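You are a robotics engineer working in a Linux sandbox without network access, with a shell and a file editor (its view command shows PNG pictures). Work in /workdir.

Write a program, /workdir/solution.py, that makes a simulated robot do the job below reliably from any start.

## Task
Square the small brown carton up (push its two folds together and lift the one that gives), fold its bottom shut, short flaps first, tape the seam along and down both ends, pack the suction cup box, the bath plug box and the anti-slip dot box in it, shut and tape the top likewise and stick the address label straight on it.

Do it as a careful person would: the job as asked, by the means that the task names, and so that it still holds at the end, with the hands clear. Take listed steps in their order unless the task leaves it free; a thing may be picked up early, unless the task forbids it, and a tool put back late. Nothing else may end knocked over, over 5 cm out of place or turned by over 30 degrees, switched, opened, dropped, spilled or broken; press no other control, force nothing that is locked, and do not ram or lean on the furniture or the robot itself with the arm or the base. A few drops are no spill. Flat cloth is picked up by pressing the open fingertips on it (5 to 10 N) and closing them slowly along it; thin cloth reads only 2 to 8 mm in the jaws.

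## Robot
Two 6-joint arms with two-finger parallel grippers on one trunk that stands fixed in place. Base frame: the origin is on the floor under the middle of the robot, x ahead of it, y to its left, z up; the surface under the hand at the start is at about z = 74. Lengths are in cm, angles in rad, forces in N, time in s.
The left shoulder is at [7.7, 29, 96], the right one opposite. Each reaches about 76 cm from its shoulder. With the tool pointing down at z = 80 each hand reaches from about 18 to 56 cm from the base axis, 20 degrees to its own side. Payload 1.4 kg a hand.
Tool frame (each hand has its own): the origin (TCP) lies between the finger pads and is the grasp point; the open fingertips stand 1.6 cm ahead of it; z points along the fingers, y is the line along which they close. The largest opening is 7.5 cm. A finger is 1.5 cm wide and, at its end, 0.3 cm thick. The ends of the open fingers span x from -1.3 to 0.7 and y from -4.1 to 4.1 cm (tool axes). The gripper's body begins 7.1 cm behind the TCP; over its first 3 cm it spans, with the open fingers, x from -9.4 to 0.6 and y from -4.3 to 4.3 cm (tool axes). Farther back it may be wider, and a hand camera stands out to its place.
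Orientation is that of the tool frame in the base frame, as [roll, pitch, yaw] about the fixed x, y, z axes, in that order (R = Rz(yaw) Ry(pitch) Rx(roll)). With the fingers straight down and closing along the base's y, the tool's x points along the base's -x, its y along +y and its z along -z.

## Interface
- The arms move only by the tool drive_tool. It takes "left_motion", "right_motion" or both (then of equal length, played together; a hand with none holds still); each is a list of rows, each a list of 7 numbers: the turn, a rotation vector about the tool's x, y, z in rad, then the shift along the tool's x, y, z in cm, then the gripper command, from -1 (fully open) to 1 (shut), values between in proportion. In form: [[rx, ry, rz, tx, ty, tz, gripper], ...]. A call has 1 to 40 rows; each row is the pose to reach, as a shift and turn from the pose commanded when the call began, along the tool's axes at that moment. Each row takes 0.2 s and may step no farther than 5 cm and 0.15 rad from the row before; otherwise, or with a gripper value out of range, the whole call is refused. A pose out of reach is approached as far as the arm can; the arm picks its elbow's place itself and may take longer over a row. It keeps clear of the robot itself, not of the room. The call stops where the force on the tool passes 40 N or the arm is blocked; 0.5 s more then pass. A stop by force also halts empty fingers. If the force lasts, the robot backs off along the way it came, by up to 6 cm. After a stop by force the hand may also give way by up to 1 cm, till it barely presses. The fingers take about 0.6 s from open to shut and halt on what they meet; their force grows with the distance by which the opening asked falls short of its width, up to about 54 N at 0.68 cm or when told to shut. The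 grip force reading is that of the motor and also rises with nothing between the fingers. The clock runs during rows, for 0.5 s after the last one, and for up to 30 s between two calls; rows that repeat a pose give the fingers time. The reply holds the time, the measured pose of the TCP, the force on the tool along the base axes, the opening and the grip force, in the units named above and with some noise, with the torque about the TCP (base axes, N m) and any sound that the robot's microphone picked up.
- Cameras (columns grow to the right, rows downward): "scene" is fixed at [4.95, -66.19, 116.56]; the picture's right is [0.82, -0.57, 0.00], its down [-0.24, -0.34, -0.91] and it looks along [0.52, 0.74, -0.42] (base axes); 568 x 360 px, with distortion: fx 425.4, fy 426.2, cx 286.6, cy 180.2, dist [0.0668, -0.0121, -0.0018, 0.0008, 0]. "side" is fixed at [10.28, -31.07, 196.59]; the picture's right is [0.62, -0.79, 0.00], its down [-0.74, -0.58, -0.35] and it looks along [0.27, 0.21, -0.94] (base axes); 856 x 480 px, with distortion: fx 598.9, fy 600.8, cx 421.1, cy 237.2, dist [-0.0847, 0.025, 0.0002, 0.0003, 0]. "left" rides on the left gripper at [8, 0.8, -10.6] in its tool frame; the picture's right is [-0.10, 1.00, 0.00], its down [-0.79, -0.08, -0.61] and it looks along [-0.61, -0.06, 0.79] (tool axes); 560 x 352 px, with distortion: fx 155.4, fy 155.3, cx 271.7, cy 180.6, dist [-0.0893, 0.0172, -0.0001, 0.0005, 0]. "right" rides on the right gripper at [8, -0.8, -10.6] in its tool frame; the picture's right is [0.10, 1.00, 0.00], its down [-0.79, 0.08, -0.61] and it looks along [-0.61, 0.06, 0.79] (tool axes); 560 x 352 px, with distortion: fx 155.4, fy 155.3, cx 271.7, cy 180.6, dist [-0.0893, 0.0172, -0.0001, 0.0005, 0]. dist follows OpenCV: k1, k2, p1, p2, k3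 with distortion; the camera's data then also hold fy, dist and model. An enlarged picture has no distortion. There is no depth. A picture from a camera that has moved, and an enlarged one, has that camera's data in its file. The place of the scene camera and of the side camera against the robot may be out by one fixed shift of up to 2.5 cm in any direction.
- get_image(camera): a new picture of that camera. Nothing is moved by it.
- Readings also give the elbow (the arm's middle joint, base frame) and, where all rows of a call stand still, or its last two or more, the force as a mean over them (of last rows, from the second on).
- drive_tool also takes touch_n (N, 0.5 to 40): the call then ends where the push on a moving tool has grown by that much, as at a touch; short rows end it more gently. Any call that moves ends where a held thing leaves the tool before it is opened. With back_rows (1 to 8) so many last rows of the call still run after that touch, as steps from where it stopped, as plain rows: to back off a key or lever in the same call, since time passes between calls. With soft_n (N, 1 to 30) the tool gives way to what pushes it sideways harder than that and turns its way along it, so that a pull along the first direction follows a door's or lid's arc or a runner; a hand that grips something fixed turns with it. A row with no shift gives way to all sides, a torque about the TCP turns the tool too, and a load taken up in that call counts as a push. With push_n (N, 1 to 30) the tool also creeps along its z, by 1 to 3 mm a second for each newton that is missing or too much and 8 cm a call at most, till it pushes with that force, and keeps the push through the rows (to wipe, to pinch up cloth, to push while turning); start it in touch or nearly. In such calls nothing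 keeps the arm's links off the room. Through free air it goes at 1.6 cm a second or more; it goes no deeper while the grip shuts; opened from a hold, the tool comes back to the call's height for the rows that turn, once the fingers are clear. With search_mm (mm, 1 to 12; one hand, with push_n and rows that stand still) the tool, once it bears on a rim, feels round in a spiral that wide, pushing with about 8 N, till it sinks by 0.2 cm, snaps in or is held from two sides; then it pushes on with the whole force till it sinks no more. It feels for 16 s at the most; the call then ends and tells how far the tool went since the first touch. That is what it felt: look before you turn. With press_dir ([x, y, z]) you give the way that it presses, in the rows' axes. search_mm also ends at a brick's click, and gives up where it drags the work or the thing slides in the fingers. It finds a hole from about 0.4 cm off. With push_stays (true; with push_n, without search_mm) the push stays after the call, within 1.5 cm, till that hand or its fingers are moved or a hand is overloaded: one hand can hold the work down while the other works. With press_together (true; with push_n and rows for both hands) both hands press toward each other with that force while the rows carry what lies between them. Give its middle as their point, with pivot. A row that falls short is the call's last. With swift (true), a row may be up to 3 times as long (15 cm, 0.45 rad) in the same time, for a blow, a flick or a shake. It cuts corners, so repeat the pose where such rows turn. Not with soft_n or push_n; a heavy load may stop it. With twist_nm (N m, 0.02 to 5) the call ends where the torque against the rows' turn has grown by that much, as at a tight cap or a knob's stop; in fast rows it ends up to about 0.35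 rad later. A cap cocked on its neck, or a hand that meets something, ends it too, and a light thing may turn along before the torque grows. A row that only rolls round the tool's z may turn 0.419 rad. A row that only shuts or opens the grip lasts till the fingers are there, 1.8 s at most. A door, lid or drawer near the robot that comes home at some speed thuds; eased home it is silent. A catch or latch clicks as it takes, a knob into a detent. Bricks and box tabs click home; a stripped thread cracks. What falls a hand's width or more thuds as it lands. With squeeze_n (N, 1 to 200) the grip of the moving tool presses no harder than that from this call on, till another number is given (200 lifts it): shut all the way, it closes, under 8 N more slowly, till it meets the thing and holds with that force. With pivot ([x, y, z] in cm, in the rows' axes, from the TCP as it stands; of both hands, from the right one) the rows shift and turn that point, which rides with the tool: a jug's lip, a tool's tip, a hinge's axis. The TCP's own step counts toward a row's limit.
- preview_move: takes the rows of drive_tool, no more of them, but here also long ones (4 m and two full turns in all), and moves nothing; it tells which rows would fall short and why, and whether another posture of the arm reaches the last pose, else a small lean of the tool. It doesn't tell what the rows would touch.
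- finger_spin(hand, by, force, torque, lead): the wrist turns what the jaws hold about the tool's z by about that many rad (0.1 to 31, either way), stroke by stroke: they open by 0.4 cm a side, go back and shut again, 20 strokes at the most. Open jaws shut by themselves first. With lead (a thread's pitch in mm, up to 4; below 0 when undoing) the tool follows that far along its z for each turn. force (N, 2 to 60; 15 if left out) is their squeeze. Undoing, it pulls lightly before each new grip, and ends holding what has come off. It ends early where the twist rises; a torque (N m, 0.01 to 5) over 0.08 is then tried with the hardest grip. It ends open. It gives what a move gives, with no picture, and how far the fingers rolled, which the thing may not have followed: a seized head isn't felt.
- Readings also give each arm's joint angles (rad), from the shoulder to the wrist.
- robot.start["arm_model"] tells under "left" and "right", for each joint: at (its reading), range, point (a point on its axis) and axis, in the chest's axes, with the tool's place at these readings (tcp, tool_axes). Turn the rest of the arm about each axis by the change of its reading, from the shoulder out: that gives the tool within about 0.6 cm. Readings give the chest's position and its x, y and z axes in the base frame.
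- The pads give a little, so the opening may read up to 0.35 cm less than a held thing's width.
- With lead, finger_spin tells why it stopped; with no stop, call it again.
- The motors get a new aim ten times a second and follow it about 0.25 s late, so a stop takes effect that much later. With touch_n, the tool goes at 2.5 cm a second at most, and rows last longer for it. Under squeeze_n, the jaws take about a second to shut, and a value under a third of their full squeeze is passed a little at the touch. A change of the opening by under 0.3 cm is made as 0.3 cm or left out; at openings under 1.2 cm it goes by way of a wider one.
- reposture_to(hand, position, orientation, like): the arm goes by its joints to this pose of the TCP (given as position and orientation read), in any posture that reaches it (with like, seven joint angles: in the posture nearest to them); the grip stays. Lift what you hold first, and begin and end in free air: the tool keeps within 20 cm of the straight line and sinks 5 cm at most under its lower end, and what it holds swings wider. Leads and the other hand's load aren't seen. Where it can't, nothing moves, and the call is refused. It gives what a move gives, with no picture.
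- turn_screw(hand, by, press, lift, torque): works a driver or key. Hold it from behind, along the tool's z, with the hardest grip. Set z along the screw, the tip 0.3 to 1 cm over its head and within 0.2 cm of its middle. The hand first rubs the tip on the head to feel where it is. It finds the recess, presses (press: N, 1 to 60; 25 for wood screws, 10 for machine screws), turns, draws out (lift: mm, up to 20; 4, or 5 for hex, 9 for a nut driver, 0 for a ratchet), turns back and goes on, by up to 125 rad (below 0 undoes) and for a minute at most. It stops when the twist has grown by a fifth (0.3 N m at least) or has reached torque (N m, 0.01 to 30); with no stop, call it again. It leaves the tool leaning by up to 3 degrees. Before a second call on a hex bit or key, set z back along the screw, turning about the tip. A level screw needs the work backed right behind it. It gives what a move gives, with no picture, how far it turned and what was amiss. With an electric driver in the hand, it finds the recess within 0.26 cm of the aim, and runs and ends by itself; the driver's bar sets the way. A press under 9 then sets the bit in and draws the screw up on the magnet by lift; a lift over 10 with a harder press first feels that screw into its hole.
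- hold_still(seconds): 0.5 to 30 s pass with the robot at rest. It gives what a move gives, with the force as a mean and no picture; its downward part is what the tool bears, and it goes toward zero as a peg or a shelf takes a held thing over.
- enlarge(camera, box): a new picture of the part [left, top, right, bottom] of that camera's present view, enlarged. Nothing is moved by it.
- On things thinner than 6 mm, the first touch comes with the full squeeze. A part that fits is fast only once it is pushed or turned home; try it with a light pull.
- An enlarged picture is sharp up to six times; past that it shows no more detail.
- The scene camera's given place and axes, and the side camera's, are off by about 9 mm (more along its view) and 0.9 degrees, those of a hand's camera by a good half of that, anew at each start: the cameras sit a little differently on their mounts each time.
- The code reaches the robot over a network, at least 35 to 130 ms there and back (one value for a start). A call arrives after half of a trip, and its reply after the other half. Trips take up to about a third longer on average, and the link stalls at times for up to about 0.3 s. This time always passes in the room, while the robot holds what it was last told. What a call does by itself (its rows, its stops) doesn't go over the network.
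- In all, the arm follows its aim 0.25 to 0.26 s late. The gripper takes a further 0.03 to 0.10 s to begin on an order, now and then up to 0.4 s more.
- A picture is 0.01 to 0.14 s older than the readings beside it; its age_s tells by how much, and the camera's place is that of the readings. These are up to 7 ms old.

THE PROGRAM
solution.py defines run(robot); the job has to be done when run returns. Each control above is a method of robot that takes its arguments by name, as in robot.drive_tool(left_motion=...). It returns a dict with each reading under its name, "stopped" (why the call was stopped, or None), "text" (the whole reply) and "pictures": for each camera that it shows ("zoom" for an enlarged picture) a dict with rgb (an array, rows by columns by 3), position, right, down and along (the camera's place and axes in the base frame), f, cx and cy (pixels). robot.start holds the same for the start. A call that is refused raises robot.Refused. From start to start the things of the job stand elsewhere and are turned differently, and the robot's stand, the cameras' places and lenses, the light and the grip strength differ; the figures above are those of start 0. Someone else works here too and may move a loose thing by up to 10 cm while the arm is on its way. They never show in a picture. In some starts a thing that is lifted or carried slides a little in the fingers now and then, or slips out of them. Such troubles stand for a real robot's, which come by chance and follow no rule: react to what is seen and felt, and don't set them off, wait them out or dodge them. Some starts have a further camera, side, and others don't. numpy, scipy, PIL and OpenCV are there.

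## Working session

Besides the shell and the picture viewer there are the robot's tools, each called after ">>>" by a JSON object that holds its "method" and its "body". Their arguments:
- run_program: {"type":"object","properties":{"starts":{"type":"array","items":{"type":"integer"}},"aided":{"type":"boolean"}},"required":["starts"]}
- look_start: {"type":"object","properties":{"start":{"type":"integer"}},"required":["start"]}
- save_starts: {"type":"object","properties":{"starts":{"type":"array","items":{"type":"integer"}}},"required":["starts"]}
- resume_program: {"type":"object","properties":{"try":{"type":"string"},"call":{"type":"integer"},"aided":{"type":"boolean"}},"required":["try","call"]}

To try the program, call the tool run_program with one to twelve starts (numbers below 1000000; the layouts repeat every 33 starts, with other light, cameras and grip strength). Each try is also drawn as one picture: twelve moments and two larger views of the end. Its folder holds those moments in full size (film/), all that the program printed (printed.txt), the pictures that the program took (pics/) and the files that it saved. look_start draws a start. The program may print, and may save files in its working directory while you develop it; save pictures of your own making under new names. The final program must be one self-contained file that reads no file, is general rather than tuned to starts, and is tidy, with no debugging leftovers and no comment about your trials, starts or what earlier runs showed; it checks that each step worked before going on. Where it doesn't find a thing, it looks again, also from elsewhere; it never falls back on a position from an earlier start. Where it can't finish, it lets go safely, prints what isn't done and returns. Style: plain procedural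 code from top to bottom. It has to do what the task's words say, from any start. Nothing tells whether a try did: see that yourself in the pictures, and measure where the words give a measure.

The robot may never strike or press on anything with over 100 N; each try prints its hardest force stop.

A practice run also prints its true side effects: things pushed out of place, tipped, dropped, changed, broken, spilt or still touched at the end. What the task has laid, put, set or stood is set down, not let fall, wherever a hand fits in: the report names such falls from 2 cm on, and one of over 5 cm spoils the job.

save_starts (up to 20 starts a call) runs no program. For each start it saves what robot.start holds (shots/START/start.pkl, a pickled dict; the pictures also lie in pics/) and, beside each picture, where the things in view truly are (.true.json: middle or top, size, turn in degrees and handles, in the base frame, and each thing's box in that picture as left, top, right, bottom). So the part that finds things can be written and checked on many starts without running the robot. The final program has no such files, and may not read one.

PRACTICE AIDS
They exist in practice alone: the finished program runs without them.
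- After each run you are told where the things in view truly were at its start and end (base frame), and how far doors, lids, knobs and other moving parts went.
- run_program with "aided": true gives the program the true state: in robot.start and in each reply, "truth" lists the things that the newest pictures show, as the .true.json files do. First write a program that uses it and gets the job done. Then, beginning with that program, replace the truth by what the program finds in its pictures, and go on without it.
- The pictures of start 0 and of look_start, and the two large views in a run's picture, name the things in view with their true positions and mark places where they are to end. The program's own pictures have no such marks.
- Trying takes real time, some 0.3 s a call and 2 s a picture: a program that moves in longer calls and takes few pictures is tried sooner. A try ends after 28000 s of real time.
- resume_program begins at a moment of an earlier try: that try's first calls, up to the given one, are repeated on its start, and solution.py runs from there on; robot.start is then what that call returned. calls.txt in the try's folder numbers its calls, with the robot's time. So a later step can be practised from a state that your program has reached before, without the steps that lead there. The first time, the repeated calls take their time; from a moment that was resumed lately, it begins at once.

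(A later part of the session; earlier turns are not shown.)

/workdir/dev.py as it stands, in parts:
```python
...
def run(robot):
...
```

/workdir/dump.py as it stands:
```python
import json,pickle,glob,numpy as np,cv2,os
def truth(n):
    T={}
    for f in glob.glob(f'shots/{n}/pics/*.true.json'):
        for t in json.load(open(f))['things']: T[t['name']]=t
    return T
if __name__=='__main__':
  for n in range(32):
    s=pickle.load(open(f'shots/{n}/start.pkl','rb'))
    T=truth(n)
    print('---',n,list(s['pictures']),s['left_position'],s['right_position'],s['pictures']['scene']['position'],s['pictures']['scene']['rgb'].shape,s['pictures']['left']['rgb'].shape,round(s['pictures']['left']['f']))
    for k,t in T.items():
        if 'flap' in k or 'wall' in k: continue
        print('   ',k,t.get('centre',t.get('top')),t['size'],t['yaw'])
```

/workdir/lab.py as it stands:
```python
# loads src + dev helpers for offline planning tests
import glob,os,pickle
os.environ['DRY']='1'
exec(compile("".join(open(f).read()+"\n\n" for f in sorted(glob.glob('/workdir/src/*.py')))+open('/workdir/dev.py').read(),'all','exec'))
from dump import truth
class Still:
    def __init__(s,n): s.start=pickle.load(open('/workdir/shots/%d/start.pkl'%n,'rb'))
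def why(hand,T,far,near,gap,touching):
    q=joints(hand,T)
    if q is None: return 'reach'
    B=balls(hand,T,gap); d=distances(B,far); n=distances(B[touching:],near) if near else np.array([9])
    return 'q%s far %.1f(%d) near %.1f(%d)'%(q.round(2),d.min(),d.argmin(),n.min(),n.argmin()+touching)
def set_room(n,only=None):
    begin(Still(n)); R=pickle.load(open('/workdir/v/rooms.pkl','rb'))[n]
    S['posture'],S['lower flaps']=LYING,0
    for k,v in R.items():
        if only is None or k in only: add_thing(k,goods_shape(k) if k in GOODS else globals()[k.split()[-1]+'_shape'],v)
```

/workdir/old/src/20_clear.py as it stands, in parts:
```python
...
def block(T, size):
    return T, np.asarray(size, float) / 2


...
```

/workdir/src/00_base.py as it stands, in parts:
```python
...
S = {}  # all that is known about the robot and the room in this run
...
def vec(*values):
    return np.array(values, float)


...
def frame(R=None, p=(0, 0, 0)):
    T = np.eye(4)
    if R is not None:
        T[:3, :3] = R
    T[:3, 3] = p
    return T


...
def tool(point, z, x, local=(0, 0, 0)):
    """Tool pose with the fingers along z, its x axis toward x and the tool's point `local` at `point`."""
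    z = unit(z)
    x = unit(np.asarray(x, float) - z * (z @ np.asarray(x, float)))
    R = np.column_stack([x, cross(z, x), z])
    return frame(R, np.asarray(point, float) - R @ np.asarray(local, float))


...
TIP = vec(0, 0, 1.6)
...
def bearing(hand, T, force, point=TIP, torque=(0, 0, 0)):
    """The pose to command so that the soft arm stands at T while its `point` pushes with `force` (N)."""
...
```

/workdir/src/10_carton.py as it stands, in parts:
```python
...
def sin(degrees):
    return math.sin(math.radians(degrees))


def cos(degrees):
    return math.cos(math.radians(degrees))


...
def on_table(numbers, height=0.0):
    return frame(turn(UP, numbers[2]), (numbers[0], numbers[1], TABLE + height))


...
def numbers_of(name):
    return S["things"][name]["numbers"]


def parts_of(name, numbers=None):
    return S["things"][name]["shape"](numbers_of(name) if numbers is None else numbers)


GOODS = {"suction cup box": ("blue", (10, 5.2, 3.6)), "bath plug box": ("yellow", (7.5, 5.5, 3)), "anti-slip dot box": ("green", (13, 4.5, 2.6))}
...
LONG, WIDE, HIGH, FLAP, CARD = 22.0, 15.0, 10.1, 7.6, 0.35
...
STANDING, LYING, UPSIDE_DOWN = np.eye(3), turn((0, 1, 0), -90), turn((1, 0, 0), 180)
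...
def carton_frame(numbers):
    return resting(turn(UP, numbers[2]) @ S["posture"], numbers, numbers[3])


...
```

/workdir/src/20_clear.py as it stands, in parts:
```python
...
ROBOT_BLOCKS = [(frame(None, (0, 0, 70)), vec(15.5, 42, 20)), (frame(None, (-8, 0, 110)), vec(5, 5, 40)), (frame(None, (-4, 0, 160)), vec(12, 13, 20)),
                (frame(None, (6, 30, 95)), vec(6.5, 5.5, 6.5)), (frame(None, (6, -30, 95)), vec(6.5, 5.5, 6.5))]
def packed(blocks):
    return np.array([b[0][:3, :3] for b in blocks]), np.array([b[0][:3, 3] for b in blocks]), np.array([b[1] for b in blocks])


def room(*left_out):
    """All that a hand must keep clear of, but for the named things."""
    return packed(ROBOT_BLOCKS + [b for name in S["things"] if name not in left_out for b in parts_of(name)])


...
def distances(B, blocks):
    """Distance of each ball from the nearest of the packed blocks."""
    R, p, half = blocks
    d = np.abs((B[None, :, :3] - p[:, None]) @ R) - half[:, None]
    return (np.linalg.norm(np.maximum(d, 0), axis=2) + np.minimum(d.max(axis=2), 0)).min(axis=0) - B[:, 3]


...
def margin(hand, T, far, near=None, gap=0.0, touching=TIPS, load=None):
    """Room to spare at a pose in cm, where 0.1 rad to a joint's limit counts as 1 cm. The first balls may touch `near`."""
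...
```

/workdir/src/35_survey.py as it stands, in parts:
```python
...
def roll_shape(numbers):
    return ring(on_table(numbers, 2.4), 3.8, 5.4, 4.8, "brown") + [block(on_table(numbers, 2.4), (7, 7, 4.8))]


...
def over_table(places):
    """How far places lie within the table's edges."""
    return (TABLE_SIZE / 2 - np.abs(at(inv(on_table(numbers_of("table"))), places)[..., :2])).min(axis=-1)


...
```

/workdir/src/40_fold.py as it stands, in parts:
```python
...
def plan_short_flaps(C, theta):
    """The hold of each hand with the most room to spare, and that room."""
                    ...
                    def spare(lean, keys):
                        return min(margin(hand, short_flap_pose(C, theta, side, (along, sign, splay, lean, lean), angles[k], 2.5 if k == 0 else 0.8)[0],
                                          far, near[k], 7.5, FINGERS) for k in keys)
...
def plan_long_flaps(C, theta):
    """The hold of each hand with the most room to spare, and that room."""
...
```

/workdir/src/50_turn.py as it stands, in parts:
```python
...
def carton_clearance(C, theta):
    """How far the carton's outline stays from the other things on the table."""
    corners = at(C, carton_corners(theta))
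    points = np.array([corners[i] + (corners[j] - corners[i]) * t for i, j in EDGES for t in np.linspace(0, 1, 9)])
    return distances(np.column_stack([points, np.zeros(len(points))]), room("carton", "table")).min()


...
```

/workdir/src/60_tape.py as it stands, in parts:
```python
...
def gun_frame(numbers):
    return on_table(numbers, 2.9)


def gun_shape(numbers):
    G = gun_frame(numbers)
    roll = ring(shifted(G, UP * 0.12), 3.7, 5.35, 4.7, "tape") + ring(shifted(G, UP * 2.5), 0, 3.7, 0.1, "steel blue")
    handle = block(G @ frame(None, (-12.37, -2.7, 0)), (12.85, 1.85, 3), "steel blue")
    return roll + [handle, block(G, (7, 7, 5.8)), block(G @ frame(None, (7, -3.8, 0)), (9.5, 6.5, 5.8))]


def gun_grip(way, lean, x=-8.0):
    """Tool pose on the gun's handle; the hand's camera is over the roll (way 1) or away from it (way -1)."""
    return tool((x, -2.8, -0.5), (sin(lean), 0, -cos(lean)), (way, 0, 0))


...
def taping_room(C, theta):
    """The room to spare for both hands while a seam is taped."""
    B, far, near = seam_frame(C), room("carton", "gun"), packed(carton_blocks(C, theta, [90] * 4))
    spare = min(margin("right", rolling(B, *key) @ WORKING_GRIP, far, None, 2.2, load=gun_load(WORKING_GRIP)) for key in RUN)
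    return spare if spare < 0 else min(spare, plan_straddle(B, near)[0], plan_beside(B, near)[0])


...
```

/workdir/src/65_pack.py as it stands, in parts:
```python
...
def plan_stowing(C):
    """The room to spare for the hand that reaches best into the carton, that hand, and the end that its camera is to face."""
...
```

```bash
cd /workdir && cat > src/38_square.py <<'E'
# ---------------------------------------------------------------- squaring up
# The floor frame lies under the middle of the lying carton's lower wall, with y toward the left fold.

WING = vec(-3.8, 0, -2.1)  # a point on the fingers' slanting edge
SLIDE = 14.0  # the lower wall slides so far to the right while the right fold is lifted


def floor_frame():
    numbers = numbers_of("carton")
    return on_table(numbers) @ frame(None, (0, WIDE / 2 * cos(numbers[3]), 0))


def on_fold(F, hold, y, z, lean):
    """The shut fingers with their flat side toward a fold."""
    along, sign, slant = hold
    return F @ tool((along, y, z), (sin(slant), sin(lean) * cos(slant), -cos(lean) * cos(slant)), (sign, 0, 0), TIP)


def hook(F, hold, theta, off=(0, 0, 0)):
    """The right fingers' slanting edge on the carton's upper right corner."""
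    lean = np.interp(theta, (50, 80, 100), (20, 0, -12))
    corner = vec(hold[0] + 1, -LONG / 2 - CARD - WIDE * cos(theta), 0.6 + WIDE * sin(theta))
    return F @ tool(corner + off, (sin(hold[2]), sin(lean) * cos(hold[2]), -cos(lean) * cos(hold[2])), (0, -1, 0), WING)


def best_hold(hand, poses, slant=0):
    """The hold for which the poses of a hand have the most room to spare."""
    far = room("carton", "table")
    return max((min(1.5, *[margin(hand, T, far) for T in poses(hold)]) - abs(hold[2] - slant) / 40, hold) for hold in product((-1,), (-1, 1), range(-30, 41, 5)))


def plan_lifting(F):
    push = F[:3, 1] * 25
    left = best_hold("left", lambda hold: [on_fold(F, hold, 13, 0, -35), bearing("left", on_fold(F, hold, 11, 0, -35), -push), on_fold(F, hold, 11 - SLIDE, 0, -48)])
    right = best_hold("right", lambda hold: [on_fold(F, hold, -28, 0, 0), bearing("right", on_fold(F, hold, -26, 4, 0), push), on_fold(F, hold, -23, 14, 0), on_fold(F, hold, -37, 9, 0)])
    return left, right
E
cat > k8.py <<'E'
exec(open('lab.py').read())
from multiprocessing import Pool
def work_places(low):
    S['posture'],S['lower flaps']=STANDING,low; found=[]
    for x,y,yaw in product(range(36,55,3),range(-20,20,3),(35,45,55,65)):
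        C=carton_frame((x,y,yaw,90))
        w=min(over_table(C[:3,3])/3-2.7,carton_clearance(C,90)/3,1.2)
        for plan in (lambda:taping_room(C,90),lambda:plan_short_flaps(C,90)[0]+.3,lambda:plan_long_flaps(C,90)[0]+.3,lambda:plan_stowing(C)[0] if low else 9):
            if w>0: w=min(w,plan())
        if w>0: found.append((round(float(w),1),x,y,yaw))
    return sorted(found)[::-1]
def f(n):
    set_room(n); t0=time.time()
    for k in GOODS: del S['things'][k]
    F=floor_frame()
    try: L,R=plan_lifting(F)
    except Failed: L=R=(-9,(0,0,0))
    F=F@frame(None,(0,-SLIDE,0)); H=best_hold('right',lambda hold:[hook(F,hold,a) for a in (50,100,146)],17)
    out='%2d '%n+' '.join('%.1f(%d,%d)'%(w,h[1],h[2]) for w,h in (L,R,H))
    for low in (0,90): p=work_places(low); out+=' | %d %s'%(len(p),p[:2])
    G=gun_frame(numbers_of('gun')); far=room('gun','carton')
    ok=[(way,lean,x) for x in (-8.5,-11,-14,-17) for way in (1,-1) for lean in range(0,71,10) if margin('right',G@gun_grip(way,lean,x),far,None,5)>0.3]
    return out+' gun %s %.0fs'%(ok[:1],time.time()-t0)
with Pool(2) as p:
    for o in p.imap(f,range(32)): print(o.replace(', ',','))
E
python3 k8.py
```

```text
Still running in the background as job /tmp/bash_jobs.1000/8b347512494e (pid 3227).
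```

```bash
sleep 120; cat /tmp/bash_jobs.1000/8b347512494e/stdout; ps aux | grep k8.py | head -3 | cut -c1-100
```

```text
(no output)
```

```bash
sleep 100; cat /tmp/bash_jobs.1000/8b347512494e/stdout; cat /tmp/bash_jobs.1000/8b347512494e/rc
```

```text
cat: /tmp/bash_jobs.1000/8b347512494e/rc: No such file or directory
```

```bash
kill -- -$(cat /tmp/bash_jobs.1000/8b347512494e/pid); cd /workdir && python3 - <<'E'
s=open('src/20_clear.py').read()
s=s.replace('''    """All that a hand must keep clear of, but for the named things."""
    return packed(ROBOT_BLOCKS + [b for name in S["things"] if name not in left_out for b in parts_of(name)])''','''    """All that a hand must keep clear of, but for the named things; blocks without a colour stand in for a thing of many parts."""
    things = [parts_of(name) for name in S["things"] if name not in left_out]
    return packed(ROBOT_BLOCKS + [part for parts in things for part in [part for part in parts if not part[2]] or parts])''')
s=s.replace('''    d = np.abs((B[None, :, :3] - p[:, None]) @ R) - half[:, None]
    return (np.linalg.norm(np.maximum(d, 0), axis=2) + np.minimum(d.max(axis=2), 0)).min(axis=0) - B[:, 3]''','''    d = np.abs(R.transpose(0, 2, 1) @ (B[:, :3].T - p[:, :, None])) - half[:, :, None]
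    return (np.sqrt((np.maximum(d, 0) ** 2).sum(axis=1)) + np.minimum(d.max(axis=1), 0)).min(axis=0) - B[:, 3]''')
open('src/20_clear.py','w').write(s)
s=open('src/60_tape.py').read()
s=s.replace("[handle, block(G, (7, 7, 5.8)),","[handle, (*handle[:2], \"\"), block(G, (10, 10, 5.8)),")
open('src/60_tape.py','w').write(s)
s=open('src/35_survey.py').read()
s=s.replace("(7, 7, 4.8)","(10, 10, 4.8)")
open('src/35_survey.py','w').write(s)
E
cat > k9.py <<'E'
exec(open('lab.py').read())
import cProfile,pstats
set_room(0); S['posture'],S['lower flaps']=STANDING,0; C=carton_frame((42,-8,45,90))
def f():
    for g in (taping_room,plan_short_flaps,plan_long_flaps):
        t=time.time(); g(C,90); print(g.__name__,time.time()-t)
f(); cProfile.run('f()','/tmp/p'); pstats.Stats('/tmp/p').sort_stats('cumtime').print_stats(14)
E
python3 k9.py | cut -c1-110 | grep -v '^$'
```

```text
taping_room 0.10196781158447266
plan_short_flaps 0.0801236629486084
plan_long_flaps 0.1300041675567627
taping_room 0.12874770164489746
plan_short_flaps 0.12484884262084961
plan_long_flaps 0.20294475555419922
Sun Jan  3 22:35:52 2027    /tmp/p
         508593 function calls (501733 primitive calls) in 0.457 seconds
   Ordered by: cumulative time
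   List reduced from 133 to 14 due to restriction <14>
   ncalls  tottime  percall  cumtime  percall filename:lineno(function)
        1    0.000    0.000    0.457    0.457 {built-in method builtins.exec}
        1    0.000    0.000    0.457    0.457 <string>:1(<module>)
        1    0.000    0.000    0.457    0.457 /workdir/k9.py:4(f)
9223/3254    0.002    0.000    0.256    0.000 {built-in method builtins.min}
     1757    0.003    0.000    0.209    0.000 all:484(margin)
        1    0.001    0.001    0.203    0.203 all:1235(plan_long_flaps)
     1040    0.001    0.000    0.132    0.000 all:1244(<genexpr>)
        1    0.000    0.000    0.129    0.129 all:1523(taping_room)
        1    0.000    0.000    0.125    0.125 all:1173(plan_short_flaps)
3020/2129    0.001    0.000    0.122    0.000 {built-in method builtins.max}
      288    0.000    0.000    0.121    0.000 all:1184(spare)
      864    0.001    0.000    0.121    0.000 all:1185(<genexpr>)
        1    0.000    0.000    0.117    0.117 all:1536(plan_beside)
     1129    0.001    0.000    0.115    0.000 all:467(balls)
```

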